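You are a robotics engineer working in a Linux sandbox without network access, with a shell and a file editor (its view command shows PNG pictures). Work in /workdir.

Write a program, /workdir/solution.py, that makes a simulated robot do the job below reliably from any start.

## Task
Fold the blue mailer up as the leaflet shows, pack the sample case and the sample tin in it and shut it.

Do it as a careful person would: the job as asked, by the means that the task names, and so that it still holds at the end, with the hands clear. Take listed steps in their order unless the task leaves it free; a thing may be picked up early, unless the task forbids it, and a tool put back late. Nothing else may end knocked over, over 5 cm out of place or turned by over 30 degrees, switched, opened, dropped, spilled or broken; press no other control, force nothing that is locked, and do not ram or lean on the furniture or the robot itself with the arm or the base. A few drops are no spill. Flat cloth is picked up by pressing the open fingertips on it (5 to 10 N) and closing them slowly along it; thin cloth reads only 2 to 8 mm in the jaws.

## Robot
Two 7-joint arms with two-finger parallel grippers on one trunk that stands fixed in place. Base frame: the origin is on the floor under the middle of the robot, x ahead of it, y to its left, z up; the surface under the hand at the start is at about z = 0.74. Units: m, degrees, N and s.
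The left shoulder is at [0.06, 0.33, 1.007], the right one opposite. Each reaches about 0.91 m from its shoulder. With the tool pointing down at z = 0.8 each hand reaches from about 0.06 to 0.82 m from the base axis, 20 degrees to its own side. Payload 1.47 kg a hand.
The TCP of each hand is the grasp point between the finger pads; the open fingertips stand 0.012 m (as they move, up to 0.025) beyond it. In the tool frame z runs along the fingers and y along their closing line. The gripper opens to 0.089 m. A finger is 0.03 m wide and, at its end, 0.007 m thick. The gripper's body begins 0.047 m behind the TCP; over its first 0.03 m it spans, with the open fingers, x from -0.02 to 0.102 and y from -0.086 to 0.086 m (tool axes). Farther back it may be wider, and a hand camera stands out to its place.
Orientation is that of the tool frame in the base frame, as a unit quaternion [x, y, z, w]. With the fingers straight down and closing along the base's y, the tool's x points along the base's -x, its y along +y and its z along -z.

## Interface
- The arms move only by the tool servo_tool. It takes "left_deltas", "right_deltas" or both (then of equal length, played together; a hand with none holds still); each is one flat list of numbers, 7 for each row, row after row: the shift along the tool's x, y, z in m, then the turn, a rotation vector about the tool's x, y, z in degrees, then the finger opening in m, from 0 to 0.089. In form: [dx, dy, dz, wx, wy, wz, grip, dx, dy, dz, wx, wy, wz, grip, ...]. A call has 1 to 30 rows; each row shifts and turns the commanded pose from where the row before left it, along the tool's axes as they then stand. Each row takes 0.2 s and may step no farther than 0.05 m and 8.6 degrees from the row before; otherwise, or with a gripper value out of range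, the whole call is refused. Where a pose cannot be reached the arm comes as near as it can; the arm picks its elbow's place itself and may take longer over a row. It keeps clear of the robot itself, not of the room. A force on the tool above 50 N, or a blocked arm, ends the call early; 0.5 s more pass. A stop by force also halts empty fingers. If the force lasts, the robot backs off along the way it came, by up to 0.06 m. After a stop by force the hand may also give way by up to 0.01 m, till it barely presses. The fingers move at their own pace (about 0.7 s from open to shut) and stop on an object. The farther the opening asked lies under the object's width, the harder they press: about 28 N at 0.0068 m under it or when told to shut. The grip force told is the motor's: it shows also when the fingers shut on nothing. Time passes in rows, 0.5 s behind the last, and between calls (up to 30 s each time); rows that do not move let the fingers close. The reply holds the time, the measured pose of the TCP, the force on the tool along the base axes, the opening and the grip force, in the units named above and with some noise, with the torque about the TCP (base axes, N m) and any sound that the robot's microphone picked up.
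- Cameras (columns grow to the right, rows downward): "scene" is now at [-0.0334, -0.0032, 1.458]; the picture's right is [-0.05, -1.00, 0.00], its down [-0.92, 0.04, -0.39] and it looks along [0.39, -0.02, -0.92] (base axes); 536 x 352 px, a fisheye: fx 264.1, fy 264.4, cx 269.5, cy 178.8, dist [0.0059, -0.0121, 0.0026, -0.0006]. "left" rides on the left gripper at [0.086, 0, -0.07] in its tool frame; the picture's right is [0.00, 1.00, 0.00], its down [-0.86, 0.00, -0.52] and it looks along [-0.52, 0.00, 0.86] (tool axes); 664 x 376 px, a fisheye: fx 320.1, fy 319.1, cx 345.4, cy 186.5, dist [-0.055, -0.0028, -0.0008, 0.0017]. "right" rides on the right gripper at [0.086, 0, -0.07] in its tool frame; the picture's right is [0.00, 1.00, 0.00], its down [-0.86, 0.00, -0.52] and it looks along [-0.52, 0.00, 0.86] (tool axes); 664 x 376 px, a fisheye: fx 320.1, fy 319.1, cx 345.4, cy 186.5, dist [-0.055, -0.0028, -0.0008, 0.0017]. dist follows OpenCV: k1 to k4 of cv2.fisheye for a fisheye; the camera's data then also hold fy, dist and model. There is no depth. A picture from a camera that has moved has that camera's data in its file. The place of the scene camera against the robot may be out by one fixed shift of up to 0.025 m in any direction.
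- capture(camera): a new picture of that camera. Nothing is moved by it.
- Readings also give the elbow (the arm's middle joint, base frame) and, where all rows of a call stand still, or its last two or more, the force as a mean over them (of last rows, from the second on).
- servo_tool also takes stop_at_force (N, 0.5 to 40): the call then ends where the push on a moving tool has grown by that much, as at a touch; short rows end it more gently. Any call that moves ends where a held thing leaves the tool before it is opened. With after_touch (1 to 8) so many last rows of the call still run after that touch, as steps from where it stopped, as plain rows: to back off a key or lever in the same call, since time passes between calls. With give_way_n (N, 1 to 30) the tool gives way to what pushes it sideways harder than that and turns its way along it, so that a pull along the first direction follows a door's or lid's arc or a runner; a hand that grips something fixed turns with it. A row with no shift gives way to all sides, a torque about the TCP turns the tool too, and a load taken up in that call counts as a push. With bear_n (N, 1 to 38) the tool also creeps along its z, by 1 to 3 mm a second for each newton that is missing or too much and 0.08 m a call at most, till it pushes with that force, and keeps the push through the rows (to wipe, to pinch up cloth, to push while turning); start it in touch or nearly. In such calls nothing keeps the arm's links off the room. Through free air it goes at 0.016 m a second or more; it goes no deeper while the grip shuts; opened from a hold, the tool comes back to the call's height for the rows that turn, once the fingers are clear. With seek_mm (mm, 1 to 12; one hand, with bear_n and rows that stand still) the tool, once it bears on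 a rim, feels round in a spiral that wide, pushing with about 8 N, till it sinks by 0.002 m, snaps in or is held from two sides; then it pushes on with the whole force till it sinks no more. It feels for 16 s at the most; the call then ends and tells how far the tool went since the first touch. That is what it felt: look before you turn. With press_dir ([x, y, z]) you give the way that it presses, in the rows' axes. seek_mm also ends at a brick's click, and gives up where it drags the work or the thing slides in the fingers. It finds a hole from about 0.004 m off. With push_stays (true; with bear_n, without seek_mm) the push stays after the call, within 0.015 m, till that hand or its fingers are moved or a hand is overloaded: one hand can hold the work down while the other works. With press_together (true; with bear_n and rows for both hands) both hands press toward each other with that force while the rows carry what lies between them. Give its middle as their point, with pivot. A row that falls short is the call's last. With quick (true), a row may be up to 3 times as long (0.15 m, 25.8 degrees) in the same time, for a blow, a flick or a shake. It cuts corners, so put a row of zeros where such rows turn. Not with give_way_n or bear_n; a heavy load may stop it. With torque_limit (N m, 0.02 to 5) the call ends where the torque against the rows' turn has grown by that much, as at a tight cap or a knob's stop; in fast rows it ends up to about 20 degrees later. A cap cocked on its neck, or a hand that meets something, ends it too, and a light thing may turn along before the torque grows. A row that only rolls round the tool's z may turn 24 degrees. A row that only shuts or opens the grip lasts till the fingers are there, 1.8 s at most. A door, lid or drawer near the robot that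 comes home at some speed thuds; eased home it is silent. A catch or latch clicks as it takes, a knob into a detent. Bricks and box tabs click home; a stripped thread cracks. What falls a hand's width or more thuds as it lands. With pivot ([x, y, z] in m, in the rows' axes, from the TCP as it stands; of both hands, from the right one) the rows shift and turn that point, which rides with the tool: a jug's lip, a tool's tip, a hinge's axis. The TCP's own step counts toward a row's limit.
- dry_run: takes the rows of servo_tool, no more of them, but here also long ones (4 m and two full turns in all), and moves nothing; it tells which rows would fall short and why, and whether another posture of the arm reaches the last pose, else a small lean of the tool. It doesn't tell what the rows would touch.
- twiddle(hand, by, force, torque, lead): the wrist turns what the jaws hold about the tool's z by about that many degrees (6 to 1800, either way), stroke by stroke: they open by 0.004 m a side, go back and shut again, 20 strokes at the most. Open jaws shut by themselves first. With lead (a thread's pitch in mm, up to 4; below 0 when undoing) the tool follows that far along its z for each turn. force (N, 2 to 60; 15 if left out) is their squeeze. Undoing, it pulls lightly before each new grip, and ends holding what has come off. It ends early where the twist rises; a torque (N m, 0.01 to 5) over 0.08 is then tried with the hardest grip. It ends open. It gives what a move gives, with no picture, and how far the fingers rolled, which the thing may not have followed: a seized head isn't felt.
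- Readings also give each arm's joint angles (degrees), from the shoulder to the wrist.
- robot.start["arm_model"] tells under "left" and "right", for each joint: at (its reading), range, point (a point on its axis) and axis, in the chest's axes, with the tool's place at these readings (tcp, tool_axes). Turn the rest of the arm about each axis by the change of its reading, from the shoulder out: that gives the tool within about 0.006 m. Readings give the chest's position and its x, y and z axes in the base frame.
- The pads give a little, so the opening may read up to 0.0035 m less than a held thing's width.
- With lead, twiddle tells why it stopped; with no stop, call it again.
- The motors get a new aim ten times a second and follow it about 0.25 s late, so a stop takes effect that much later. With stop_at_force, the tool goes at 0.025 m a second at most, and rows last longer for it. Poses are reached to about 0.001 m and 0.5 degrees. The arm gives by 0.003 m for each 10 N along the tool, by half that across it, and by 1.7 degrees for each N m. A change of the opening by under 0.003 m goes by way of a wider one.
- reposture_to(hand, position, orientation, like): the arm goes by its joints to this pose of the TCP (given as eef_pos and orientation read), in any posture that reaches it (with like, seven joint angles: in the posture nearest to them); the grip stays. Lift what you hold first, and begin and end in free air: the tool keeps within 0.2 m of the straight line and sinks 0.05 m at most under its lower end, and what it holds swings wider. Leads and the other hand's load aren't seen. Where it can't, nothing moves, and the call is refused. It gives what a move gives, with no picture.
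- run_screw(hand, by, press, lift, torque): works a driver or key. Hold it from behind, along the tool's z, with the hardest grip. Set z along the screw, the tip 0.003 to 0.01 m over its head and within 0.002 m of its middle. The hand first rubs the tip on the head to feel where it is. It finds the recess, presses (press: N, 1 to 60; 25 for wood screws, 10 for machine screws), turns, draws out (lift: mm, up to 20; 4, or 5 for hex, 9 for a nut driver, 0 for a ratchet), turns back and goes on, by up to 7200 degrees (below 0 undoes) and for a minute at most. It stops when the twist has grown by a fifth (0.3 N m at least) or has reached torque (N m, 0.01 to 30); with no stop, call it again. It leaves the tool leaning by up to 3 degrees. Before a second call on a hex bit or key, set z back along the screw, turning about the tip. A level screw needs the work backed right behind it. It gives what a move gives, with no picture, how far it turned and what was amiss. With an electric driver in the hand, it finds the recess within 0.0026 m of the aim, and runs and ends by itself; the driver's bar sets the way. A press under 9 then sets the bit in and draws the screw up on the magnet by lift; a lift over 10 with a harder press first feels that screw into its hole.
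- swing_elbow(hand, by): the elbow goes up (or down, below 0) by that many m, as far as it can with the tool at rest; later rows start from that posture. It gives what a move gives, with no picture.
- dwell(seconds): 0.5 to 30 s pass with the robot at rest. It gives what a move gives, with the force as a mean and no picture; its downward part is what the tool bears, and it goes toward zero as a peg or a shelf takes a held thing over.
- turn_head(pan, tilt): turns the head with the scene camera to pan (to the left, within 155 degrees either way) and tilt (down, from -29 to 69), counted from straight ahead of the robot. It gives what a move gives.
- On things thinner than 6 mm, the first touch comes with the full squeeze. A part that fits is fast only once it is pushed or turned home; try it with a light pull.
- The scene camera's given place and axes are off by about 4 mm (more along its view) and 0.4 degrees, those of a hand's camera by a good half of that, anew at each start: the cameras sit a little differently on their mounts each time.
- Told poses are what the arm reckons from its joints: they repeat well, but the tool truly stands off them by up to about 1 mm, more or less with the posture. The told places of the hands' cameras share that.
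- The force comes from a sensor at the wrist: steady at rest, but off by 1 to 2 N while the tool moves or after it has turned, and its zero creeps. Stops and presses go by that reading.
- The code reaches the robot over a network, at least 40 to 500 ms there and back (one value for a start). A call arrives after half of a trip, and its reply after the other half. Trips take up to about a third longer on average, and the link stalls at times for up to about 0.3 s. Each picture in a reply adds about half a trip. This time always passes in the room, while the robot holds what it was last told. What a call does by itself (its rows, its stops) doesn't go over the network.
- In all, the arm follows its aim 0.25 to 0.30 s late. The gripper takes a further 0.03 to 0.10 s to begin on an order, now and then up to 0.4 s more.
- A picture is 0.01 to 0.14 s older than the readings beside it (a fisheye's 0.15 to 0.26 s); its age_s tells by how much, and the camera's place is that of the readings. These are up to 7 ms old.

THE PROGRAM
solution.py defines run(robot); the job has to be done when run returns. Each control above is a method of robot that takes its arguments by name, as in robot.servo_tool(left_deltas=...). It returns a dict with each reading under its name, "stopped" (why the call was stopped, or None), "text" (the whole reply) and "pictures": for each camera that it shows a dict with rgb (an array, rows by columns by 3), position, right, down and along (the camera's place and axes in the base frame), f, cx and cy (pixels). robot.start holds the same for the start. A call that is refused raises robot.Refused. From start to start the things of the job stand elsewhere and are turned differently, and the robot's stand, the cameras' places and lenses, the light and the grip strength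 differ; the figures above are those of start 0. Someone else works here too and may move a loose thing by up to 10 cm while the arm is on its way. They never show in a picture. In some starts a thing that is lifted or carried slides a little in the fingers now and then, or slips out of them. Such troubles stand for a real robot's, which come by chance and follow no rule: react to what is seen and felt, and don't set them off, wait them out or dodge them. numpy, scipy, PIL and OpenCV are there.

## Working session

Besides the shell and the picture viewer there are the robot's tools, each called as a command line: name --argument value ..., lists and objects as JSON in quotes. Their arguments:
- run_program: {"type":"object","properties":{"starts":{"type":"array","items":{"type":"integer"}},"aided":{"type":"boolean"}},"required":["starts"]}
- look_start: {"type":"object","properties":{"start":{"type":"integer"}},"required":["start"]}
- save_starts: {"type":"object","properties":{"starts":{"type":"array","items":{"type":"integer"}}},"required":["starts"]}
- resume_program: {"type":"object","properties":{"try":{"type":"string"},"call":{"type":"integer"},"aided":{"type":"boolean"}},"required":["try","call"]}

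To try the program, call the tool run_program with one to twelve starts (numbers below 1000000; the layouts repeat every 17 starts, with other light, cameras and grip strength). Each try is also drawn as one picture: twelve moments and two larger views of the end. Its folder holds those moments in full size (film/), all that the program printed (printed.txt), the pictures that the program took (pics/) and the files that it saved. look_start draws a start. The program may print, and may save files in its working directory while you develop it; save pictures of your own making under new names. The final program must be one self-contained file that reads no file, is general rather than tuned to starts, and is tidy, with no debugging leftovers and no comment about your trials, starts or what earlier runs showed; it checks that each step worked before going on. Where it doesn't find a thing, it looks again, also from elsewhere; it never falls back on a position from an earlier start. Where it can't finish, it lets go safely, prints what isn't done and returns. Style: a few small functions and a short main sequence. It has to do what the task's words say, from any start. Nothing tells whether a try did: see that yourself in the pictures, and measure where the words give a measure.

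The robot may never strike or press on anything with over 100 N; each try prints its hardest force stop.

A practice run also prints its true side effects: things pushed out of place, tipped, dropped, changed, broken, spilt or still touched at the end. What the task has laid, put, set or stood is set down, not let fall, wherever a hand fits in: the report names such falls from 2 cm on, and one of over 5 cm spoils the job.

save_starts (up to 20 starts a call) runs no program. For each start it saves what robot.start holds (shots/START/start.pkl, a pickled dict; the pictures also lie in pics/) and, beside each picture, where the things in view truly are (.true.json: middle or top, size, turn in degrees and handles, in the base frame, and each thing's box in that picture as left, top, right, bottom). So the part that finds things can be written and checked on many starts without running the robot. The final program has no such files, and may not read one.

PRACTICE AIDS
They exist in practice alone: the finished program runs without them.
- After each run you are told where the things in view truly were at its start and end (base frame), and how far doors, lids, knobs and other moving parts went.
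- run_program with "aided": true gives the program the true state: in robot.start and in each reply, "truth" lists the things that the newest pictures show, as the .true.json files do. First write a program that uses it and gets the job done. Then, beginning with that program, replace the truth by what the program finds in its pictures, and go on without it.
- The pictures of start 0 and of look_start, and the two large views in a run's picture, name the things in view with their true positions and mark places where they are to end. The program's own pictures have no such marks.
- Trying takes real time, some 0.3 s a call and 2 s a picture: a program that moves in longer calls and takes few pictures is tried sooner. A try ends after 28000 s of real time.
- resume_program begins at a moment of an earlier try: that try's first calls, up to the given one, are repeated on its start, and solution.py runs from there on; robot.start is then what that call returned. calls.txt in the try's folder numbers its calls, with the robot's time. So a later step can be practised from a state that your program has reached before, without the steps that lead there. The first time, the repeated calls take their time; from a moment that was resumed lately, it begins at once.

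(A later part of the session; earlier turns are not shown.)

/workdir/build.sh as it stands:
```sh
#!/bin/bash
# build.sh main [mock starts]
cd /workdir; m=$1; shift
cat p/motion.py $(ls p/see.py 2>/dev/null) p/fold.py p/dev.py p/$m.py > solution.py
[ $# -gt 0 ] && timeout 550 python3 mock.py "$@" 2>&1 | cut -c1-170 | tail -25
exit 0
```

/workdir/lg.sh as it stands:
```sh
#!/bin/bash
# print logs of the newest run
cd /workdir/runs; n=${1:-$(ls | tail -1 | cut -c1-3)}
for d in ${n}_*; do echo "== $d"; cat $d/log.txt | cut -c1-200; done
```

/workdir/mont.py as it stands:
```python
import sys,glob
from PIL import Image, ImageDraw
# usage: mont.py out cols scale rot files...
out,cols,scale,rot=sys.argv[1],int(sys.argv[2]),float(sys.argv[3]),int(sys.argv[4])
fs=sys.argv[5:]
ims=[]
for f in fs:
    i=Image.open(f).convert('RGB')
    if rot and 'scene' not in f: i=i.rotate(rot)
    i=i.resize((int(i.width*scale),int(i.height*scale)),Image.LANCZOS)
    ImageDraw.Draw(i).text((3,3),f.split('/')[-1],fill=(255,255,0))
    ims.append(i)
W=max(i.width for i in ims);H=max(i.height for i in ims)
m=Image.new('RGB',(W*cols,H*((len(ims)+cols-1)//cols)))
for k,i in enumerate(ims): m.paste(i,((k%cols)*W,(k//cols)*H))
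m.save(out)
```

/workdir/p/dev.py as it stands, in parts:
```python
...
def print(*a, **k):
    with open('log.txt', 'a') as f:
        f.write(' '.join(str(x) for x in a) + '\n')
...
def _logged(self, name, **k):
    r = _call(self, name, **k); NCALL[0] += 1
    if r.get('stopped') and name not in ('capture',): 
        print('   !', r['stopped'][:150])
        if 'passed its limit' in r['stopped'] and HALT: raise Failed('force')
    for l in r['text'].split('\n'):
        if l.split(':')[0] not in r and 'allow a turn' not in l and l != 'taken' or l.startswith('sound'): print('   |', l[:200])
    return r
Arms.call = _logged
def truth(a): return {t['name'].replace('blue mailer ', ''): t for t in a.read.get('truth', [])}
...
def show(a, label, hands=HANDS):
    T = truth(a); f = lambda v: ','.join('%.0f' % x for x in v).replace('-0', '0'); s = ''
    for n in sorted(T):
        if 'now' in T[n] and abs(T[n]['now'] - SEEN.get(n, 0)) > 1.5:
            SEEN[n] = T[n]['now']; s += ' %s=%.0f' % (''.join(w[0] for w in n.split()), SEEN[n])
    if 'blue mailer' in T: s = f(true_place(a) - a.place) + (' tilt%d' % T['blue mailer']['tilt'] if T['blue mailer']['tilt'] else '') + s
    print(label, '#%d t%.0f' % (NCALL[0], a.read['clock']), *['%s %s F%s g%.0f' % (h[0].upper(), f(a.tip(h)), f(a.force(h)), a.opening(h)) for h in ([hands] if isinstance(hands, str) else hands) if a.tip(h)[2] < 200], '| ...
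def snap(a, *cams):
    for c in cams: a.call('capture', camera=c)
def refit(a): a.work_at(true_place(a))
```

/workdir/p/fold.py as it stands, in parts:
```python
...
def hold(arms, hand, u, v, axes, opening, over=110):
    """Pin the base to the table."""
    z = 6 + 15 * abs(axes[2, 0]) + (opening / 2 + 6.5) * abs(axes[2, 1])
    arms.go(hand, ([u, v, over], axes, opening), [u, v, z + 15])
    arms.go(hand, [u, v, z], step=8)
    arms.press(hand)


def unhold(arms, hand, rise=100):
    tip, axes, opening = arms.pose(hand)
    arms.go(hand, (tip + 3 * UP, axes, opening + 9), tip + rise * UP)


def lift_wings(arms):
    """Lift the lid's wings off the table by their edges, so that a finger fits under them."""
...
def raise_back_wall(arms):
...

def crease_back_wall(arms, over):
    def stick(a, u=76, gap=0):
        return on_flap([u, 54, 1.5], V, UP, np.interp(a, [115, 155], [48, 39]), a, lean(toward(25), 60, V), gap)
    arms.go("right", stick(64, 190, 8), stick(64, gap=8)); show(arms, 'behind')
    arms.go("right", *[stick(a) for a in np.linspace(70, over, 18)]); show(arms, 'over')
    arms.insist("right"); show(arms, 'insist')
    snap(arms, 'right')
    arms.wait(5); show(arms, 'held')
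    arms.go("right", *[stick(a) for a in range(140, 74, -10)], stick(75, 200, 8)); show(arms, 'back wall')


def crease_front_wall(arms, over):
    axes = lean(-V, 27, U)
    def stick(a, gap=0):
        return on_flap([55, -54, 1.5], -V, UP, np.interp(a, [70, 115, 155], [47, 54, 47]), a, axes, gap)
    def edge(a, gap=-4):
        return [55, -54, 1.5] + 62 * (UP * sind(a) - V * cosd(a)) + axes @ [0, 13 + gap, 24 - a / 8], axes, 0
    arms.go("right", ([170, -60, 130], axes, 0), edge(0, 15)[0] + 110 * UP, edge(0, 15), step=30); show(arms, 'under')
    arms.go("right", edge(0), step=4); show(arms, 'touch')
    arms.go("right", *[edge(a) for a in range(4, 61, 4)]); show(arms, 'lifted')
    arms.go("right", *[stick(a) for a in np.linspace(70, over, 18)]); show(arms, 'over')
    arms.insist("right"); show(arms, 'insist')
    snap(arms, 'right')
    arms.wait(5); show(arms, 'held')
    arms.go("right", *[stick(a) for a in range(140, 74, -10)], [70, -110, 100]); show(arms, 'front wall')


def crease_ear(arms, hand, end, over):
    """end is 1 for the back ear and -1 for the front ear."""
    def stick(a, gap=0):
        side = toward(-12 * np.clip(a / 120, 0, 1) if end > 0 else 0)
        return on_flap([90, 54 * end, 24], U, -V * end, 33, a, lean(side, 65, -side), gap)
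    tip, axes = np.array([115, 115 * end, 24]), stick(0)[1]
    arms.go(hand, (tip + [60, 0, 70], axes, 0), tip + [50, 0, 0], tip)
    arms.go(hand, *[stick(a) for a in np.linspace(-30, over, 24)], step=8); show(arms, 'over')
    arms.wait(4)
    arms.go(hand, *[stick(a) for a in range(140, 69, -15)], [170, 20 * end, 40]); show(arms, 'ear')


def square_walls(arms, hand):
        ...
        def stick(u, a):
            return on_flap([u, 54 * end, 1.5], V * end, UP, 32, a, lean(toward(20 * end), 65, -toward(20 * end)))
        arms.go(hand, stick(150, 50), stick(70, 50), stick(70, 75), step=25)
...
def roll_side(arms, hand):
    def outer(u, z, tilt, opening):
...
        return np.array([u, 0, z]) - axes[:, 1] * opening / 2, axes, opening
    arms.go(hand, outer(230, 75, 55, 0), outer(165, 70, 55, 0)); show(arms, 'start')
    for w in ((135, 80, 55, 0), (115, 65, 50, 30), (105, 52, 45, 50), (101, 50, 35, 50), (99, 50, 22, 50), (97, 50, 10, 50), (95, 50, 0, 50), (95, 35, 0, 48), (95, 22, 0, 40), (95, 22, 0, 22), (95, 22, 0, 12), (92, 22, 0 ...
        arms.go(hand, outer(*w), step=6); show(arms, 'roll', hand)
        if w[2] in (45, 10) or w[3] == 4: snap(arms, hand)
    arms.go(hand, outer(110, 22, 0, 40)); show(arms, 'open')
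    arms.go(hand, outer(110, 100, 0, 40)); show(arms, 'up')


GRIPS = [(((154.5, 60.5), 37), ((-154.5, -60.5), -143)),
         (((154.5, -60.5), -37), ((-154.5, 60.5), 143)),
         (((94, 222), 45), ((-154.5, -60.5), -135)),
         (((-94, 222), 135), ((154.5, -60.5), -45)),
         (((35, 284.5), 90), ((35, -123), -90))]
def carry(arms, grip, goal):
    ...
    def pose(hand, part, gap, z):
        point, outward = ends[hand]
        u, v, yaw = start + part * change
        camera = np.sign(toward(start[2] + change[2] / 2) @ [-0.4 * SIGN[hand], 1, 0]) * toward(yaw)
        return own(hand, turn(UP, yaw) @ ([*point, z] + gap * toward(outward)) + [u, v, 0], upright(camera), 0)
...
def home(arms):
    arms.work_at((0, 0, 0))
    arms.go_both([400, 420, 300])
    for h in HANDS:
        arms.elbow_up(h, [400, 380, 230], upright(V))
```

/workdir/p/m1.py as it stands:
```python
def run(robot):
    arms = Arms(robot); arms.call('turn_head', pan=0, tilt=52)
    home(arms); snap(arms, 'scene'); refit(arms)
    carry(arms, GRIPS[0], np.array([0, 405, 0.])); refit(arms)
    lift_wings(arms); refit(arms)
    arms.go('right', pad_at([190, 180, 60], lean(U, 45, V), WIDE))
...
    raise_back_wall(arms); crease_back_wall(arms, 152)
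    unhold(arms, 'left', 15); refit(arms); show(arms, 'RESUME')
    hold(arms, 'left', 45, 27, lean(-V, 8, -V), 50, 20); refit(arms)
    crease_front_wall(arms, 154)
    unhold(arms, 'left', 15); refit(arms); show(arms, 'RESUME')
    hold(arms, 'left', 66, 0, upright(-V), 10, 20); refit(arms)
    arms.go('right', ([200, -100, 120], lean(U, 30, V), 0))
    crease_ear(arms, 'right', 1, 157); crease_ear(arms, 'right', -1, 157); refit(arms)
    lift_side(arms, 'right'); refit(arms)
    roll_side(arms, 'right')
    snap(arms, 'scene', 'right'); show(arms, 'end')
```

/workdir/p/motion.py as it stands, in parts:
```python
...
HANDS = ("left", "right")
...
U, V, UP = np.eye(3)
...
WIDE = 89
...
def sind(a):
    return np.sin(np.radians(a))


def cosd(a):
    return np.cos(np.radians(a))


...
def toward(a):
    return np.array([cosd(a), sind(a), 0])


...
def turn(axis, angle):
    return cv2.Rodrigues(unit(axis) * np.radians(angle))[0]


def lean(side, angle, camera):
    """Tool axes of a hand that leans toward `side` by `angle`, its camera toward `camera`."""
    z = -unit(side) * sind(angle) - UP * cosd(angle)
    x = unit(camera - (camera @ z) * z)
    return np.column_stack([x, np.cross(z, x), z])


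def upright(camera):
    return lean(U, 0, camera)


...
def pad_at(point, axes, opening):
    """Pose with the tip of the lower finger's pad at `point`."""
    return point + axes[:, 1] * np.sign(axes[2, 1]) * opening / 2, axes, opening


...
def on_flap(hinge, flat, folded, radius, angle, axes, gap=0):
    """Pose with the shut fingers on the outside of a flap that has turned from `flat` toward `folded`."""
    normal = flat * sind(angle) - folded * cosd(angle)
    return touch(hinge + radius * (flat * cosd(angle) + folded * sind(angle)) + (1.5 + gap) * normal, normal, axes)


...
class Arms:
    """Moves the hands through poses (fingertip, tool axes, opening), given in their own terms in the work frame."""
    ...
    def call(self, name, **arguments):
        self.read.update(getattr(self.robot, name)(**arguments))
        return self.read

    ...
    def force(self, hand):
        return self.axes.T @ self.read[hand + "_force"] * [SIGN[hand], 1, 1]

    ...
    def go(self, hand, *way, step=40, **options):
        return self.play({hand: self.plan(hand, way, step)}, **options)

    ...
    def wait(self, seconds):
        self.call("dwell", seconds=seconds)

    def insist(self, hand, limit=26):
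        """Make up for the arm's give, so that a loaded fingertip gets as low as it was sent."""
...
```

```bash
cd /workdir && python3 - <<'E'
s=open('p/fold.py').read()
a=s.index('def crease_back_wall');b=s.index('def crease_front_wall')
s=s[:a]+'''def crease_back_wall(arms, over):
    def stick(a, gap=0):
        u, radius, side, tilt = (np.interp(a, [105, 138, 155], x) for x in ([76, 30, 30], [46, 42, 38], [25, 50, 50], [60, 32, 32]))
        return on_flap([u, 54, 1.5], V, UP, radius, a, lean(toward(side), tilt, V), gap)
    tip, axes, _ = stick(64, 8)
    arms.go("right", (tip + 115 * U, axes, 0), tip); show(arms, 'behind')
    arms.go("right", *[stick(a) for a in np.arange(70, 121, 5)]); show(arms, 'over')
    arms.go("right", *[stick(a) for a in np.arange(125, 141, 5)]); show(arms, 'over')
    arms.go("right", *[stick(a) for a in np.arange(145, over + 1, 4)]); show(arms, 'over')
    arms.insist("right"); show(arms, 'insist')
    snap(arms, 'right')
    arms.wait(5); show(arms, 'held')
    arms.go("right", *[stick(a, 3) for a in range(140, 74, -8)], tip + 115 * U); show(arms, 'back wall')


'''+s[b:]
s=s.replace("lean(toward(20 * end), 65, -toward(20 * end)))","lean(toward(20), 65, -toward(20)) if end > 0 else lean(toward(-60), 25, -U))")
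s=s.replace("""    arms.go(hand, *[stick(a) for a in np.linspace(-30, over, 24)], step=8); show(arms, 'over')
""","""    for part in np.split(np.linspace(-30, over, 24), 6):
        arms.go(hand, *[stick(a) for a in part], step=8); show(arms, 'over', hand)
""")
a=s.index("    for w in ((135");b=s.index("    arms.go(hand, outer(110, 22")
s=s[:a]+'''    arms.go(hand, *[outer(*w) for w in ((135, 80, 55, 0), (115, 65, 50, 30), (105, 52, 45, 50), (101, 50, 35, 50), (99, 50, 22, 50), (97, 50, 10, 50), (95, 50, 0, 50), (95, 35, 0, 48), (95, 26, 0, 40))], step=6); show(arms, 'roll', hand)
    for w in ((95, 26, 0, 22), (95, 26, 0, 11), (95, 22, 0, 11), (95, 19, 0, 11), (95, 16, 0, 11), (95, 13, 0, 11)):
        arms.go(hand, outer(*w), step=6); show(arms, 'roll', hand)
        if arms.force(hand)[2] > 15: break
    snap(arms, hand)
'''+s[b:]
open('p/fold.py','w').write(s)
E
sed -i 's/\[0, 405, 0.\]/[0, 560, 0.]/' p/m1.py; ./build.sh m1 11 | grep -v "table -"; sed -i 's/\[0, 560, 0.\]/[0, 405, 0.]/' p/m1.py; ./build.sh m2
```

```text
MOCK call 39 run:442 crease_front_wall:303 go:190 play:176 _logged:403 short 0 hands 18 table 16
MOCK call 42 run:442 crease_front_wall:307 go:190 play:176 _logged:403 short 0 hands 18 table 16
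MOCK call 77 run:448 roll_side:352 go:190 play:176 _logged:403 short 0 hands 14 table 16
mock ok 11 88 calls 212 s
```

resume_program --try "017_start11" --call 24 --aided true

```text
start 11: the program ran to its end; ended at 239 s after 76 calls; force stops 0; side effects: sample mailer is still touched; picture: runs/022_start11/film.png
truly, at the start (base frame, m): blue mailer middle [0.451, -0.105, 0.741], turned -95.0 degrees; sample case middle [0.595, -0.343, 0.749], turned 97.0 degrees; blue mailer inside top [0.455, -0.105, 0.743], turned -95.0 degrees; sample tin middle [0.409, 0.274, 0.749], turned -132.0 degrees; blue mailer left inner wall middle [0.467, 0.088, 0.741], turned to 0.0 degrees (shut 90.0, open 0.0); blue mailer left wall top middle [0.464, 0.054, 0.741], turned to 0.0 degrees (shut 90.0, open 0.0); blue mailer left outer wall middle [0.461, 0.02, 0.741], turned to -0.0 degrees (shut 90.0, open 0.0); blue mailer right outer wall middle [0.441, -0.23, 0.741], turned to -0.0 degrees (shut 90.0, open 0.0); blue mailer right front ear middle [0.358, -0.211, 0.741], turned to -0.0 degrees (shut 90.0, open 0.0); blue mailer left front ear middle [0.377, 0.015, 0.741], turned to -0.0 degrees (shut 90.0, open 0.0); blue mailer right wall top middle [0.438, -0.264, 0.741], turned to 0.0 degrees (shut 90.0, open 0.0); blue mailer right inner wall middle [0.435, -0.298, 0.741], turned to 0.0 degrees (shut 90.0, open 0.0); blue mailer left back ear middle [0.544, 0.001, 0.741], turned to 0.0 degrees (shut 90.0, open 0.0); blue mailer right back ear middle [0.526, -0.225, 0.741], turned to 0.0 degrees (shut 90.0, open 0.0); blue mailer front wall middle [0.366, -0.098, 0.741], turned to 0.0 degrees (shut 90.0, open 0.0); blue mailer back wall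 middle [0.537, -0.112, 0.741], turned to -0.0 degrees (shut 90.0, open 0.0)
truly, at the end (base frame, m): blue mailer middle [0.41, 0.0, 0.741], turned -88.0 degrees; sample case middle [0.595, -0.343, 0.749], turned 97.0 degrees; blue mailer inside top [0.414, 0.0, 0.743], turned -88.0 degrees; sample tin middle [0.409, 0.274, 0.749], turned -132.0 degrees; blue mailer right wall top middle [0.412, -0.09, 0.806], turned to 72.5 degrees (shut 90.0, open 0.0); blue mailer left outer wall middle [0.407, 0.125, 0.742], turned to 0.1 degrees (shut 90.0, open 0.0); blue mailer left front ear middle [0.339, 0.107, 0.772], turned to -37.7 degrees (shut 90.0, open 0.0); blue mailer front wall middle [0.357, -0.001, 0.773], turned to 91.1 degrees (shut 90.0, open 0.0); blue mailer left back ear middle [0.478, 0.112, 0.77], turned to -34.6 degrees (shut 90.0, open 0.0); blue mailer right inner wall middle [0.412, -0.086, 0.776], turned to 106.5 degrees (shut 90.0, open 0.0); blue mailer back wall middle [0.468, 0.002, 0.773], turned to 82.8 degrees (shut 90.0, open 0.0); blue mailer right outer wall middle [0.412, -0.093, 0.773], turned to 89.8 degrees (shut 90.0, open 0.0); blue mailer right front ear middle [0.383, -0.09, 0.771], turned to 89.5 degrees (shut 90.0, open 0.0); blue mailer right back ear middle [0.446, -0.089, 0.774], turned to 89.5 degrees (shut 90.0, open 0.0); blue mailer left wall top middle [0.406, 0.16, 0.742], turned to -0.0 degrees (shut 90.0, open 0.0); blue mailer right lid wing middle [0.507, -0.102, 0.846], turned to 14.1 degrees (shut 90.0, open 0.0)
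truly, parts that move: blue mailer left inner wall turns from 90 (shut) to 0 (open) degrees: 0 at the start, 0 to 0 on the way, -0 at the end; blue mailer left wall top turns from 90 (shut) to 0 (open) degrees: 0 at the start, 0 to 0 on the way, -0 at the end; blue mailer left outer wall turns from 90 (shut) to 0 (open) degrees: -0 at the start, -0 to 0.9 on the way, 0.1 at the end; blue mailer right outer wall turns from 90 (shut) to 0 (open) degrees: -0 at the start, -0.1 to 89.9 on the way, 89.8 at the end; blue mailer right front ear turns from 90 (shut) to 0 (open) degrees: -0 at the start, -69.5 to 160 on the way, 89.5 at the end; blue mailer left front ear turns from 90 (shut) to 0 (open) degrees: -0 at the start, -69.5 to 0.1 on the way, -37.7 at the end; blue mailer right wall top turns from 90 (shut) to 0 (open) degrees: 0 at the start, -0.9 to 84.9 on the way, 72.5 at the end; blue mailer right inner wall turns from 90 (shut) to 0 (open) degrees: 0 at the start, 0 to 108 on the way, 106.5 at the end
```

```bash
cd /workdir && ./lg.sh | sed 's/ L [^R|]*R/ R/'
```

```text
== 022_start11
start #1 t75 R 144,76,146 F0,-1,0 g72 | 0,0,0 bw=53 rlw=19
behind #2 t78 R 77,99,30 F0,0,0 g0 | 0,0,0 bw=57
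over #3 t80 R 56,45,47 F1,3,1 g0 | 0,0,0 bw=116 llw=15 l=-2
over #4 t82 R 34,36,39 F6,9,6 g0 | 0,0,0 bw=128 l=-20
over #5 t83 R 32,29,31 F4,5,18 g0 | 0,0,0 bw=140 lbe=-9 l=-40 rbe=-9
insist #7 t86 R 30,28,20 F3,3,28 g0 | 0,0,0 bw=149 lbe=-35 l=-55 rbe=-35
held #9 t91 R 30,26,15 F2,2,18 g0 | 0,0,0 bw=157 lbe=-66 l=-65 rbe=-66
back wall #10 t95 R 191,98,31 F0,0,0 g0 | 0,0,0 bw=88 lbe=-35 l=-33 rbe=-27
RESUME #11 t96 R 192,101,32 F0,0,0 g0 | 0,0,0
under #15 t107 R 55,-130,-33 F0,0,0 g0 | 0,0,0
touch #16 t109 R 56,-116,-25 F2,-5,-1 g0 | 0,1,0 fw=2
lifted #17 t112 R 56,-86,36 F1,-3,-1 g0 | 1,2,1 fw=62
over #18 t117 R 54,-9,29 F5,-2,21 g0 | 1,3,1 fw=147 lfe=-26 rfe=-26
insist #19 t118 R 54,-7,22 F3,1,19 g0 | 1,3,1 fw=156 lfe=-59 rfe=-59
held #21 t124 R 54,-9,19 F0,1,12 g0 | 1,3,1 fw=158 lfe=-70 rfe=-70
front wall #22 t126 R 70,-110,100 F0,0,-1 g0 | 1,3,1 fw=93 lfe=-38 rfe=-38
RESUME #23 t127 R 68,-112,100 F0,0,0 g0 | 0,0,0
over #29 t142 R 122,-73,24 F0,0,0 g0 | 0,0,0 bw=86 rfe=-7
over #30 t143 R 125,-49,24 F0,-1,0 g0 | 0,0,0 rfe=24
over #31 t144 R 117,-30,25 F5,-3,3 g0 | 0,4,1 rfe=46
over #32 t146 R 97,-20,24 F2,-1,-1 g0 | 0,4,2 rfe=93
over #33 t147 R 79,-21,24 F1,0,0 g0 | 0,4,2 fw=90 rfe=131
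over #34 t149 R 64,-30,23 F1,1,-1 g0 | 0,4,2 fw=80 rfe=160
ear #36 t156 R 170,-20,40 F0,0,0 g0 | 0,4,2 rfe=93
over #38 t161 R 123,73,23 F0,0,0 g0 | 0,4,2 rbe=7
over #39 t163 R 126,49,24 F0,0,-1 g0 | 0,4,2 rbe=34
over #40 t164 R 116,30,24 F1,0,0 g0 | 0,4,2 bw=92 rbe=61
over #41 t166 R 97,21,24 F1,0,-1 g0 | 0,4,2 rbe=91
over #42 t167 R 79,22,24 F1,0,0 g0 | 0,4,2 bw=91 rbe=117
over #43 t168 R 64,32,23 F1,-1,0 g0 | 0,4,2 bw=83 rbe=142
ear #45 t176 R 170,20,40 F0,0,0 g0 | 0,4,2 rbe=82
nudge #47 t181 R 71,-63,34 F0,-2,-1 g0 | 0,0,0 fw=92
nudged #48 t183 R 171,-85,21 F0,0,-1 g0 | 0,0,0
nudge #50 t189 R 72,64,35 F0,2,1 g0 | 0,0,0 bw=93 l=-36
nudged #51 t190 R 171,87,19 F0,0,0 g0 | 0,0,0 bw=86 rlw=14
edge #53 t198 R 188,0,2 F7,-1,4 g72 | 0,0,0
arc #54 t200 R 180,0,34 F8,0,2 g72 | 0,0,0 riw=15 rwt=14
arc #55 t202 R 161,0,55 F6,-1,5 g72 | 0,0,0 riw=44 rwt=12
released #56 t206 R 204,-1,36 F0,0,0 g86 | 0,0,0 riw=17 rwt=-1
scoop #57 t207 R 174,-1,36 F0,0,0 g86 | 0,1,0 riw=19 rwt=1
up #58 t212 R 53,0,141 F1,0,0 g86 | 0,1,0 bw=84 rbe=88 riw=32 row=80 rwt=8
released #61 t218 R 200,-1,142 F0,0,0 g89 | 0,1,0 riw=19 rwt=1
RESUME #61 t218 R 200,-1,142 F0,0,0 g89 | 0,0,0
start #62 t220 R 167,0,70 F0,0,0 g0 | 0,0,0 rbe=82 row=42
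roll #63 t226 R 77,0,27 F-1,0,1 g39 | 0,0,0 rbe=91 riw=61 row=89 rwt=85
roll #64 t228 R 85,-1,27 F-2,0,-1 g22 | 0,0,0 rfe=90 riw=79
roll #65 t229 R 89,0,27 F-5,-1,1 g13 | 0,0,0 riw=104 rwt=70
roll #66 t230 R 89,0,26 F-3,-3,10 g13 | 0,0,0
roll #67 t230 R 89,1,23 F-3,-1,8 g12 | 0,0,0 riw=106
   ! stopped in row 1 (right hand): the held thing left the tool; the commanded pose is now the measured one
roll #70 t235 R 89,0,16 F2,0,0 g11 | 0,0,0
roll #71 t236 R 89,0,13 F4,0,2 g12 | 0,0,0 rwt=72
open #73 t237 R 89,0,22 F0,0,0 g39 | 0,0,0
up #74 t239 R 89,0,100 F0,0,0 g39 | 0,0,0
end #76 t239 R 89,0,100 F0,0,0 g39 | 0,0,0
```

```bash
cd /workdir && cat > p/m2.py <<'E'
def run(robot):
    arms = Arms(robot); snap(arms, 'scene'); refit(arms); show(arms, 'start')
    ax = lean(-V, 20, V)
    arms.go('right', ([90, 10, 95], ax, 0), [90, 10, 78], step=10); snap(arms, 'right')
    for z in (75, 73, 71, 69, 67, 65, 63):
        arms.go('right', [90, 10, z], step=2); show(arms, 'top', 'right')
        if arms.force('right')[2] > 22: break
    arms.wait(3); show(arms, 'held', 'right')
    arms.go('right', [90, 10, 95]); snap(arms, 'right'); show(arms, 'off', 'right')
    print(arms.read['text'][-300:])
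E
./build.sh m2; tail -1 runs/022_start11/calls.txt
```

```text
100 239.0 s capture
```

resume_program --try "022_start11" --call 100 --aided true

```text
start 11: the program ran to its end; ended at 252 s after 13 calls; force stops 0; side effects: sample mailer is still touched; picture: runs/023_start11/film.png
truly, at the start (base frame, m): blue mailer middle [0.451, -0.105, 0.741], turned -95.0 degrees; sample case middle [0.595, -0.343, 0.749], turned 97.0 degrees; blue mailer inside top [0.455, -0.105, 0.743], turned -95.0 degrees; sample tin middle [0.409, 0.274, 0.749], turned -132.0 degrees; blue mailer left inner wall middle [0.467, 0.088, 0.741], turned to 0.0 degrees (shut 90.0, open 0.0); blue mailer left wall top middle [0.464, 0.054, 0.741], turned to 0.0 degrees (shut 90.0, open 0.0); blue mailer left outer wall middle [0.461, 0.02, 0.741], turned to -0.0 degrees (shut 90.0, open 0.0); blue mailer right outer wall middle [0.441, -0.23, 0.741], turned to -0.0 degrees (shut 90.0, open 0.0); blue mailer right front ear middle [0.358, -0.211, 0.741], turned to -0.0 degrees (shut 90.0, open 0.0); blue mailer left front ear middle [0.377, 0.015, 0.741], turned to -0.0 degrees (shut 90.0, open 0.0); blue mailer right wall top middle [0.438, -0.264, 0.741], turned to 0.0 degrees (shut 90.0, open 0.0); blue mailer right inner wall middle [0.435, -0.298, 0.741], turned to 0.0 degrees (shut 90.0, open 0.0); blue mailer left back ear middle [0.544, 0.001, 0.741], turned to 0.0 degrees (shut 90.0, open 0.0); blue mailer right back ear middle [0.526, -0.225, 0.741], turned to 0.0 degrees (shut 90.0, open 0.0); blue mailer front wall middle [0.366, -0.098, 0.741], turned to 0.0 degrees (shut 90.0, open 0.0); blue mailer back wall middle [0.537, -0.112, 0.741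], turned to -0.0 degrees (shut 90.0, open 0.0)
truly, at the end (base frame, m): blue mailer middle [0.41, 0.0, 0.741], turned -88.0 degrees; sample case middle [0.595, -0.343, 0.749], turned 97.0 degrees; blue mailer inside top [0.414, 0.001, 0.743], turned -88.0 degrees; sample tin middle [0.409, 0.274, 0.749], turned -132.0 degrees; blue mailer right wall top middle [0.413, -0.09, 0.805], turned to 87.9 degrees (shut 90.0, open 0.0); blue mailer left outer wall middle [0.407, 0.125, 0.742], turned to 0.1 degrees (shut 90.0, open 0.0); blue mailer left front ear middle [0.339, 0.107, 0.772], turned to -37.7 degrees (shut 90.0, open 0.0); blue mailer front wall middle [0.357, -0.001, 0.773], turned to 91.1 degrees (shut 90.0, open 0.0); blue mailer right inner wall middle [0.413, -0.086, 0.774], turned to 91.4 degrees (shut 90.0, open 0.0); blue mailer right outer wall middle [0.413, -0.093, 0.773], turned to 89.6 degrees (shut 90.0, open 0.0); blue mailer left back ear middle [0.478, 0.112, 0.77], turned to -34.6 degrees (shut 90.0, open 0.0); blue mailer back wall middle [0.468, 0.002, 0.773], turned to 83.8 degrees (shut 90.0, open 0.0); blue mailer right back ear middle [0.446, -0.089, 0.774], turned to 89.4 degrees (shut 90.0, open 0.0); blue mailer right front ear middle [0.383, -0.09, 0.771], turned to 89.5 degrees (shut 90.0, open 0.0); blue mailer right lid wing middle [0.506, -0.101, 0.847], turned to 14.1 degrees (shut 90.0, open 0.0); blue mailer left wall top middle [0.406, 0.16, 0.742], turned to -0.0 degrees (shut 90.0, open 0.0)
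truly, parts that move: blue mailer left inner wall turns from 90 (shut) to 0 (open) degrees: 0 at the start, 0 to 0 on the way, -0 at the end; blue mailer left wall top turns from 90 (shut) to 0 (open) degrees: 0 at the start, 0 to 0 on the way, -0 at the end; blue mailer left outer wall turns from 90 (shut) to 0 (open) degrees: -0 at the start, -0 to 0.9 on the way, 0.1 at the end; blue mailer right outer wall turns from 90 (shut) to 0 (open) degrees: -0 at the start, -0.1 to 90.5 on the way, 89.6 at the end; blue mailer right front ear turns from 90 (shut) to 0 (open) degrees: -0 at the start, -69.5 to 160 on the way, 89.5 at the end; blue mailer left front ear turns from 90 (shut) to 0 (open) degrees: -0 at the start, -69.5 to 0.1 on the way, -37.7 at the end; blue mailer right wall top turns from 90 (shut) to 0 (open) degrees: 0 at the start, -0.9 to 88.3 on the way, 87.9 at the end; blue mailer right inner wall turns from 90 (shut) to 0 (open) degrees: 0 at the start, 0 to 108 on the way, 91.4 at the end
```

```bash
cd /workdir && ./lg.sh | sed 's/ L [^R|]*R/ R/'; python3 mont.py v/a.png 2 1 0 $(ls runs/023_start11/pics/*right.png | tail -2)
```

```text
== 023_start11
start #1 t239 R 89,0,100 F0,0,0 g39 | 0,0,0 bw=83 fw=91 lbe=-35 lfe=-38 rbe=90 rfe=90 riw=106 rlw=14 row=90 rwt=72
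top #4 t242 R 90,10,75 F0,0,0 g0 | 0,0,0
top #5 t243 R 90,11,73 F0,0,0 g0 | 0,0,0
top #6 t244 R 89,11,72 F0,0,2 g0 | 0,0,0 riw=102 rwt=77
top #7 t245 R 89,11,72 F2,-2,8 g0 | 0,0,0 riw=100 rwt=80
top #8 t246 R 89,11,71 F5,-7,16 g0 | 0,0,0
top #9 t246 R 89,11,71 F5,-9,20 g0 | 0,0,0
top #10 t247 R 88,11,71 F8,-12,28 g0 | 0,0,0 riw=95 rwt=84
held #11 t251 R 88,11,70 F7,-11,25 g0 | 0,0,0 rfe=91 riw=91 rwt=88
off #13 t252 R 89,11,95 F0,-1,-1 g0 | 0,0,0 rfe=90
taken
```

View /workdir/v/a.png

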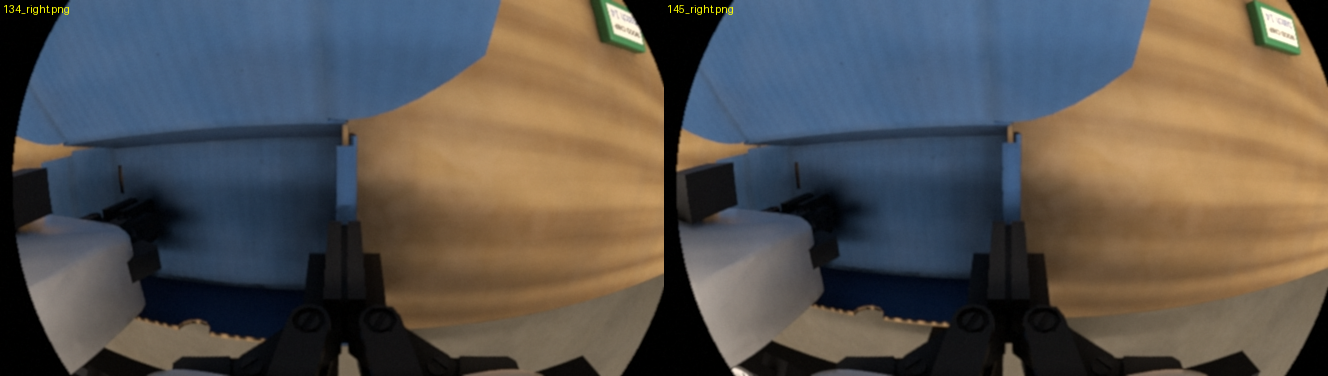

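```bash
cd /workdir
python3 - <<'E'
s=open('p/fold.py').read()
a=s.index('def crease_back_wall');b=s.index('GRIPS =')
s=s[:a]+'''def crease_back_wall(arms, over):
    def stick(a, gap=0):
        u, radius, side, tilt = (np.interp(a, [105, 138, 155], x) for x in ([76, 30, 30], [46, 42, 40], [25, 50, 50], [60, 32, 32]))
        return on_flap([u, 54, 1.5], V, UP, radius, a, lean(toward(side), tilt, V), gap)
    tip, axes, _ = stick(64, 8)
    arms.go("right", (tip + 115 * U, axes, 0), tip)
    arms.go("right", *[stick(a) for a in np.linspace(70, over, 19)]); show(arms, 'over', 'right')
    arms.insist("right"); show(arms, 'insist', 'right')
    arms.wait(10); show(arms, 'held', 'right')
    arms.go("right", *[stick(a, 3) for a in range(140, 74, -8)], tip + 115 * U); show(arms, 'back wall', 'right')


def crease_front_wall(arms, over):
    axes = lean(-V, 27, U)
    def stick(a, gap=0):
        return on_flap([55, -54, 1.5], -V, UP, np.interp(a, [70, 115, 155], [47, 54, 48]), a, axes, gap)
    def edge(a, gap=-4):
        return [55, -54, 1.5] + 62 * (UP * sind(a) - V * cosd(a)) + axes @ [0, 13 + gap, 24 - a / 8], axes, 0
    arms.go("right", ([170, -60, 130], axes, 0), edge(0, 15)[0] + 110 * UP, edge(0, 15), step=30)
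    arms.go("right", *[edge(a) for a in range(0, 61, 4)], step=5)
    arms.go("right", *[stick(a) for a in np.linspace(70, over, 18)]); show(arms, 'over', 'right')
    arms.insist("right"); show(arms, 'insist', 'right')
    arms.wait(8); show(arms, 'held', 'right')
    arms.go("right", *[stick(a) for a in range(140, 74, -10)], [70, -110, 100], ([200, -110, 120], lean(U, 30, V), 0)); show(arms, 'front wall', 'right')


def fold_flap_in(arms, hand, hinge, start, over):
    """Fold a flap with an upright hinge inward: one finger sweeps it round while the other backs its panel."""
    inward, axes = -np.sign(hinge[1]) * V, lean(U, 68, -U)
    def clip(a, radius=32):
        opening = 3.5 + radius * sind(a) if a > 90 else np.interp(a, [0, 90], [0, 3.5 + radius])
        pad = hinge + (radius * cosd(a) + 7 * sind(min(a, 90))) * U + (radius * sind(a) + np.interp(a, [0, 90], [-13, 2])) * inward
        return pad - inward * opening / 2, axes, opening
    tip = hinge + 25 * U - start * inward
    arms.go(hand, (tip + [80, 0, 60], axes, 0), tip + 60 * U, tip)
    for part in np.split(np.linspace(-20, over, 21), 3):
        arms.go(hand, *[clip(a) for a in part], step=7); show(arms, 'clip', hand)
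    arms.wait(5); show(arms, 'held', hand)
    arms.go(hand, clip(over, 90)[0] * [0, 1, 1] + clip(over)[0] * U if False else clip(130), clip(100), clip(90), clip(90)[0] + [70, 0, 20]); show(arms, 'flap', hand)


def lift_side(arms, hand):
    def edge(u, z, tilt=4, opening=70):
        return pad_at([u, 0, z], lean(U, tilt, V), opening)
    def scoop(a):
        return edge(93.2 + 110 * cosd(a), 110 * sind(a), 45, WIDE)
    arms.go(hand, edge(250, 70), edge(236, 8))
    arms.go(hand, edge(236, -2.5), edge(217, -2.5), step=3); show(arms, 'edge', hand)
    arms.go(hand, *[edge(153 + 64 * cosd(a), 64 * sind(a) - 2) for a in range(3, 55, 3)]); show(arms, 'arc', hand)
    arms.go(hand, edge(240, 50), edge(245, 30, 45, WIDE), edge(235, 5, 45, WIDE), step=15); show(arms, 'released', hand)
    arms.go(hand, edge(205, 5, 45, WIDE), step=5)
    arms.go(hand, *[scoop(a) for a in range(5, 96, 5)]); show(arms, 'up', hand)
    arms.wait(3)
    arms.go(hand, *[scoop(a) for a in range(85, 44, -10)], edge(230, 110, 45, WIDE)); show(arms, 'released', hand)


def roll_side(arms, hand):
    def outer(u, z, tilt, opening):
        axes = turn(U, 20 * (1 - tilt / 70)) @ lean(U, tilt, V)
        return np.array([u, 0, z]) - axes[:, 1] * opening / 2, axes, opening
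    arms.go(hand, outer(235, 120, 55, 0), outer(230, 75, 55, 0))
    arms.go(hand, outer(165, 70, 55, 0), step=12); show(arms, 'start', hand)
    arms.go(hand, *[outer(*w) for w in ((135, 80, 55, 0), (115, 65, 50, 30), (105, 52, 45, 50), (101, 50, 35, 50), (95, 50, 0, 50), (95, 35, 0, 48), (95, 26, 0, 40))], step=6); show(arms, 'roll', hand)
    arms.go(hand, *[outer(95, 26, 0, g) for g in (34, 28, 22, 16, 12, 8)]); show(arms, 'pinch', hand)
    arms.wait(3); show(arms, 'pinch', hand)
    arms.go(hand, outer(105, 26, 0, 30), outer(105, 90, 0, 30), step=20); show(arms, 'open', hand)
    axes = lean(-V, 20, V)
    arms.go(hand, ([88, 10, 92], axes, 0), [88, 10, 74], step=5)
    arms.go(hand, *[[88, 10, 74]] * 20, bear_n=28, press_dir=(axes.T @ -UP).tolist()); show(arms, 'pressed', hand)
    arms.go(hand, [88, 10, 100]); show(arms, 'side', hand)


def hold_side(arms, hand):
    """Pin the box down by the outer corner of a finished side wall, clear of the lid's way."""
    arms.go(hand, ([102, 0, 110], lean(U, 25, U), 0), [102, 0, 75])
    arms.go(hand, [102, 0, 65], step=5)
    arms.go(hand, *[[102, 0, 65]] * 8, bear_n=20, push_stays=True, press_dir=[sind(25), 0, cosd(25)]); show(arms, 'hold side', hand)


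def crease_tuck(arms, hand):
    def grip(back, ahead, opening=6, depth=5):
        axes = lean(-V, ahead, U)
        return [15, 54, 64.6] + 104.6 * (UP * cosd(back) + V * sind(back)) - depth * axes[:, 2], axes, opening
    arms.go(hand, ([170, 60, 260], upright(U), WIDE), grip(8, 0, WIDE, 85), grip(8, 0, WIDE)); show(arms, 'over tuck', hand)
    arms.go(hand, grip(8, 0)); show(arms, 'gripped', hand)
    arms.go(hand, *[grip(8 + 62 * part, 48 * part) for part in np.linspace(0, 1, 20)]); show(arms, 'bent', hand)
    arms.wait(3)
    arms.go(hand, *[grip(70 - 30 * part, 48 - 28 * part) for part in np.linspace(0, 1, 8)]); show(arms, 'eased', hand)
    arms.go(hand, grip(40, 20, 40), grip(40, 20, 40, 80)); show(arms, 'tuck', hand)


def aside(arms, hand):
    tip = arms.pose(hand)[0]
    arms.go(hand, [tip[0], tip[1], max(tip[2], 150)], ([260, 0, 180], upright(V), 30))


'''+s[b:]
open('p/fold.py','w').write(s)
s=open('p/dev.py').read()
s=s.replace("    return r\nArms.call","""    for key in list(r):
        if not key.startswith(('left', 'right', 'chest', 'head')) and key not in ('clock', 'text', 'stopped', 'pictures', 'truth', 'arm_model'): print('   >', key, str(r.pop(key))[:100])
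    return r
Arms.call""")
open('p/dev.py','w').write(s)
E
cat > p/m2.py <<'E'
def run(robot):
    arms = Arms(robot); snap(arms, 'scene'); refit(arms); show(arms, 'start')
    crease_back_wall(arms, 157)
    unhold(arms, 'left', 15); refit(arms)
    hold(arms, 'left', 45, 27, lean(-V, 8, -V), 50, 20); refit(arms)
    crease_front_wall(arms, 153)
    unhold(arms, 'left', 15); refit(arms); show(arms, 'RESUME')
    hold(arms, 'left', 62, 0, upright(-V), 20, 20); refit(arms)
    for v in (-54, 54): fold_flap_in(arms, 'right', np.array([90, v, 24]), 60, 154); refit(arms)
    aside(arms, 'right'); unhold(arms, 'left'); aside(arms, 'left'); snap(arms, 'scene'); refit(arms); show(arms, 'RESUME')
    hold(arms, 'right', 35, 0, upright(-V), 20, 130); refit(arms)
    for v in (-54, 54): fold_flap_in(arms, 'left', np.array([90, v, 24]), 60, 154); refit(arms)
    lift_side(arms, 'left')
    aside(arms, 'left'); unhold(arms, 'right'); aside(arms, 'right'); snap(arms, 'scene'); refit(arms); show(arms, 'RESUME')
E
cat > p/m1.py <<'E'
def run(robot):
    arms = Arms(robot); arms.call('turn_head', pan=0, tilt=52)
    home(arms); snap(arms, 'scene'); refit(arms)
    carry(arms, GRIPS[0], np.array([0, GOALV, 0.])); refit(arms)
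    lift_wings(arms); refit(arms)
    arms.go('right', pad_at([190, 180, 60], lean(U, 45, V), WIDE))
    hold(arms, 'left', 0, -28, lean(-V, 18, -V), 50); refit(arms)
    raise_back_wall(arms)
E
cat > mk.sh <<'E'
#!/bin/bash
# mock m1 followed by the bodies of the given mains at near and far tables
cd /workdir
for v in 365 560; do (echo "GOALV=$v"; cat p/m1.py; for m in "$@"; do tail -n +3 p/$m.py; done) > p/mm.py; ./build.sh mm 11 | grep -v "crease_front_wall.*table -" | sed 's/ go.*_logged:[0-9]*//'; done
E
chmod +x mk.sh; ./mk.sh m2
```

```text
MOCK call 35 run:460 crease_front_wall:299 short 0 hands 18 table 16
MOCK call 37 run:460 crease_front_wall:302 short 0 hands 18 table 16
MOCK call 78 run:467 lift_side:330 short 0 hands 6 table 7
mock ok 11 84 calls 265 s
MOCK call 35 run:460 crease_front_wall:299 short 0 hands 18 table 16
MOCK call 37 run:460 crease_front_wall:302 short 0 hands 18 table 16
MOCK call 78 run:467 lift_side:330 short 0 hands 6 table 7
mock ok 11 84 calls 265 s
```

```bash
cd /workdir && sed -i "s/'right', 35, 0/'right', 62, 0/" p/m2.py && sed -i 's/clip(over, 90)\[0\] \* \[0, 1, 1\] + clip(over)\[0\] \* U if False else //' p/fold.py && ./build.sh m2
```

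```text
(no output)
```

resume_program --try "017_start11" --call 24 --aided true

```text
start 11: the program crashed; ended at 211 s after 43 calls; force stops 1, the hardest at 53 N; side effects: sample mailer is still touched; sample mailer left front ear is still touched; picture: runs/024_start11/film.png
truly, at the start (base frame, m): blue mailer middle [0.451, -0.105, 0.741], turned -95.0 degrees; sample case middle [0.595, -0.343, 0.749], turned 97.0 degrees; blue mailer inside top [0.455, -0.105, 0.743], turned -95.0 degrees; sample tin middle [0.409, 0.274, 0.749], turned -132.0 degrees; blue mailer left inner wall middle [0.467, 0.088, 0.741], turned to 0.0 degrees (shut 90.0, open 0.0); blue mailer left wall top middle [0.464, 0.054, 0.741], turned to 0.0 degrees (shut 90.0, open 0.0); blue mailer left outer wall middle [0.461, 0.02, 0.741], turned to -0.0 degrees (shut 90.0, open 0.0); blue mailer right outer wall middle [0.441, -0.23, 0.741], turned to -0.0 degrees (shut 90.0, open 0.0); blue mailer right front ear middle [0.358, -0.211, 0.741], turned to -0.0 degrees (shut 90.0, open 0.0); blue mailer left front ear middle [0.377, 0.015, 0.741], turned to -0.0 degrees (shut 90.0, open 0.0); blue mailer right wall top middle [0.438, -0.264, 0.741], turned to 0.0 degrees (shut 90.0, open 0.0); blue mailer right inner wall middle [0.435, -0.298, 0.741], turned to 0.0 degrees (shut 90.0, open 0.0); blue mailer left back ear middle [0.544, 0.001, 0.741], turned to 0.0 degrees (shut 90.0, open 0.0); blue mailer right back ear middle [0.526, -0.225, 0.741], turned to 0.0 degrees (shut 90.0, open 0.0); blue mailer front wall middle [0.366, -0.098, 0.741], turned to 0.0 degrees (shut 90.0, open 0.0); blue mailer back wall middle [0.537, -0.112, 0.741],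 turned to -0.0 degrees (shut 90.0, open 0.0)
truly, at the end (base frame, m): blue mailer middle [0.407, 0.002, 0.741], turned -89.0 degrees; sample case middle [0.595, -0.343, 0.749], turned 97.0 degrees; blue mailer inside top [0.411, 0.002, 0.743], turned -89.0 degrees; sample tin middle [0.409, 0.274, 0.749], turned -132.0 degrees; blue mailer left front ear middle [0.34, 0.113, 0.771], turned to -25.1 degrees (shut 90.0, open 0.0); blue mailer right back ear middle [0.44, -0.093, 0.772], turned to 76.4 degrees (shut 90.0, open 0.0); blue mailer right front ear middle [0.375, -0.091, 0.773], turned to 83.2 degrees (shut 90.0, open 0.0); blue mailer right outer wall middle [0.409, -0.123, 0.742], turned to 0.0 degrees (shut 90.0, open 0.0); blue mailer back wall middle [0.462, 0.003, 0.773], turned to 88.9 degrees (shut 90.0, open 0.0); blue mailer front wall middle [0.351, 0.002, 0.773], turned to 85.2 degrees (shut 90.0, open 0.0); blue mailer left outer wall middle [0.406, 0.127, 0.742], turned to 0.1 degrees (shut 90.0, open 0.0); blue mailer left wall top middle [0.406, 0.162, 0.742], turned to -0.0 degrees (shut 90.0, open 0.0); blue mailer right wall top middle [0.409, -0.158, 0.742], turned to 0.1 degrees (shut 90.0, open 0.0); blue mailer left inner wall middle [0.405, 0.196, 0.742], turned to -0.0 degrees (shut 90.0, open 0.0); blue mailer right lid wing middle [0.489, -0.101, 0.851], turned to 18.6 degrees (shut 90.0, open 0.0); blue mailer right inner wall middle [0.409, -0.192, 0.742], turned to 0.0 degrees (shut 90.0, open 0.0)
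truly, parts that move: blue mailer left inner wall turns from 90 (shut) to 0 (open) degrees: 0 at the start, 0 to 0 on the way, -0 at the end; blue mailer left wall top turns from 90 (shut) to 0 (open) degrees: 0 at the start, 0 to 0 on the way, -0 at the end; blue mailer left outer wall turns from 90 (shut) to 0 (open) degrees: -0 at the start, -0 to 0.9 on the way, 0.1 at the end; blue mailer right outer wall turns from 90 (shut) to 0 (open) degrees: -0 at the start, -0 to 0.7 on the way, 0 at the end; blue mailer right front ear turns from 90 (shut) to 0 (open) degrees: -0 at the start, -62 to 150.2 on the way, 83.2 at the end; blue mailer left front ear turns from 90 (shut) to 0 (open) degrees: -0 at the start, -62 to 0.1 on the way, -25.1 at the end; blue mailer right wall top turns from 90 (shut) to 0 (open) degrees: 0 at the start, 0 to 0.1 on the way, 0.1 at the end; blue mailer right inner wall turns from 90 (shut) to 0 (open) degrees: 0 at the start, 0 to 0 on the way, 0 at the end
Traceback (most recent call last):
  File "solution.py", line 459, in run
    for v in (-54, 54): fold_flap_in(arms, 'left', np.array([90, v, 24]), 60, 154); refit(arms)
                        ~~~~~~~~~~~~^^^^^^^^^^^^^^^^^^^^^^^^^^^^^^^^^^^^^^^^^^^^^^
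  File "solution.py", line 315, in fold_flap_in
    arms.go(hand, *[clip(a) for a in part], step=7); show(arms, 'clip', hand)
    ~~~~~~~^^^^^^^^^^^^^^^^^^^^^^^^^^^^^^^^^^^^^^^^
  File "solution.py", line 190, in go
    return self.play({hand: self.plan(hand, way, step)}, **options)
           ~~~~~~~~~^^^^^^^^^^^^^^^^^^^^^^^^^^^^^^^^^^^^^^^^^^^^^^^
  File "solution.py", line 176, in play
    stopped = self.call("servo_tool", **rows, **options)["stopped"]
              ~~~~~~~~~^^^^^^^^^^^^^^^^^^^^^^^^^^^^^^^^^
  File "solution.py", line 420, in _logged
    if 'passed its limit' in r['stopped'] and HALT: raise Failed('force')
                                                    ^^^^^^^^^^^^^^^^^^^^^
<run_path>.Failed: force
```

```bash
cd /workdir && ./lg.sh | sed 's/ L [^R|]*R/ R/'
```

```text
== 024_start11
   > taken 
start #1 t75 R 144,76,146 F0,-1,0 g72 | 0,0,0 bw=53 rlw=19
over #3 t82 R 33,28,31 F6,7,17 g0 | 0,0,0 bw=140 lbe=-9 llw=15 l=-41 rbe=-9
insist #5 t84 R 31,27,22 F4,3,27 g0 | 0,0,0 bw=150 lbe=-35 l=-55 rbe=-35
held #6 t95 R 30,24,16 F3,1,17 g0 | 0,0,0 bw=158 lbe=-67 l=-66 rbe=-67
back wall #7 t98 R 191,98,31 F0,0,0 g0 | 0,0,0 bw=90 lbe=-37 l=-35 rbe=-29
over #14 t120 R 55,-10,31 F3,-4,16 g0 | 1,3,1 fw=145 lfe=-20 rfe=-20
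insist #16 t121 R 54,-6,23 F2,6,15 g0 | 1,3,1 fw=155 lfe=-56 rfe=-56
held #17 t130 R 54,-10,21 F0,1,10 g0 | 1,3,1 lfe=-62 rfe=-62
front wall #18 t135 R 200,-111,120 F0,-1,0 g0 | 1,3,1 fw=93 lfe=-34 rfe=-34
RESUME #19 t136 R 198,-116,120 F0,0,0 g0 | 0,0,0
clip #24 t148 R 121,-51,24 F0,-1,-1 g13 | 0,0,0 bw=88 rfe=32
clip #25 t151 R 97,-38,24 F1,-1,0 g35 | 0,2,1 rfe=92
clip #26 t153 R 69,-47,24 F1,0,0 g18 | 0,2,0 fw=86 rfe=150
held #27 t159 R 69,-46,24 F1,0,-1 g18 | 1,2,0
flap #28 t161 R 167,-37,44 F0,0,0 g35 | 1,2,0 rfe=88
clip #30 t168 R 122,51,23 F1,1,0 g12 | 0,0,0 bw=89 rbe=33
clip #31 t170 R 96,37,23 F1,-1,0 g35 | 0,0,0 bw=92 rbe=91
clip #32 t172 R 71,47,24 F2,1,-1 g18 | 0,0,0 bw=90 rbe=149
held #33 t178 R 71,47,24 F1,1,0 g18 | 0,0,0
flap #34 t180 R 169,38,44 F0,0,0 g36 | 0,0,0 rbe=87
   > taken 
RESUME #38 t193 R 261,0,180 F0,0,-1 g30 | 0,0,0
   ! stopped in row 12 (left hand): the force on the tool passed its limit at 53 N (the readings are from after the stop); the commanded pose is now the me
```

```bash
cd /workdir && python3 -c "
from PIL import Image
i=Image.open('runs/024_start11/film.png');i.crop((0,600,1280,1000)).save('v/a.png')"
```

```text
(no output)
```

View /workdir/v/a.png

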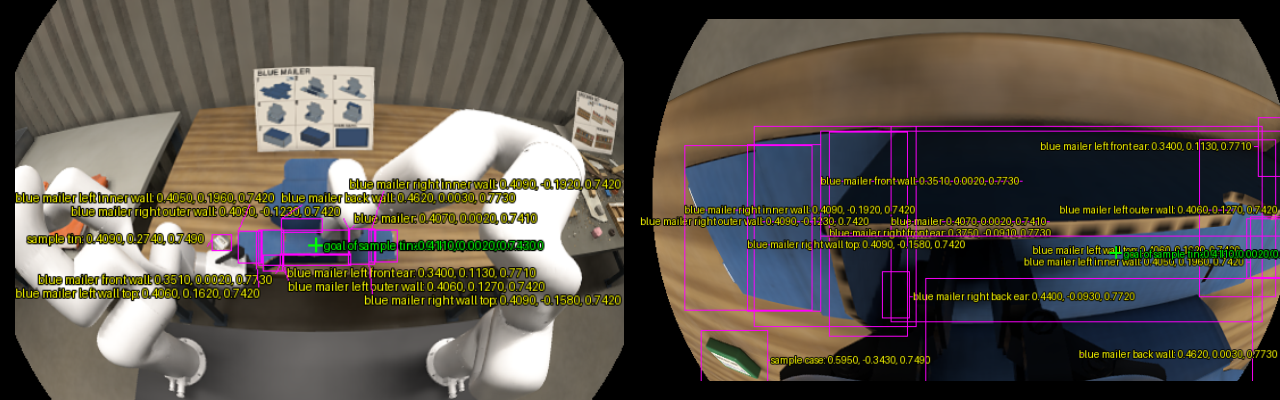

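```bash
cd /workdir && cp p/m2.py p/s2.py && cat > p/t.py <<'E'
def run(robot):
    arms = Arms(robot); snap(arms, 'scene', 'left'); refit(arms); show(arms, 'start')
    for h in HANDS: print(arms.read[h + '_joint angles'], arms.read[h + '_elbow'])
    print('arm_model' in arms.read)
    arms.call('swing_elbow', hand='left', by=0.3); snap(arms, 'scene')
    for h in HANDS: print(arms.read[h + '_joint angles'], arms.read[h + '_elbow'], arms.read['clock'])
E
sed -i "s/'truth', 'arm_model')/'truth', 'arm_model', 'taken')/" p/dev.py; ./build.sh t; tail -2 runs/024_start11/calls.txt
```

```text
66 208.4 s servo_tool
67 211.3 s servo_tool
```

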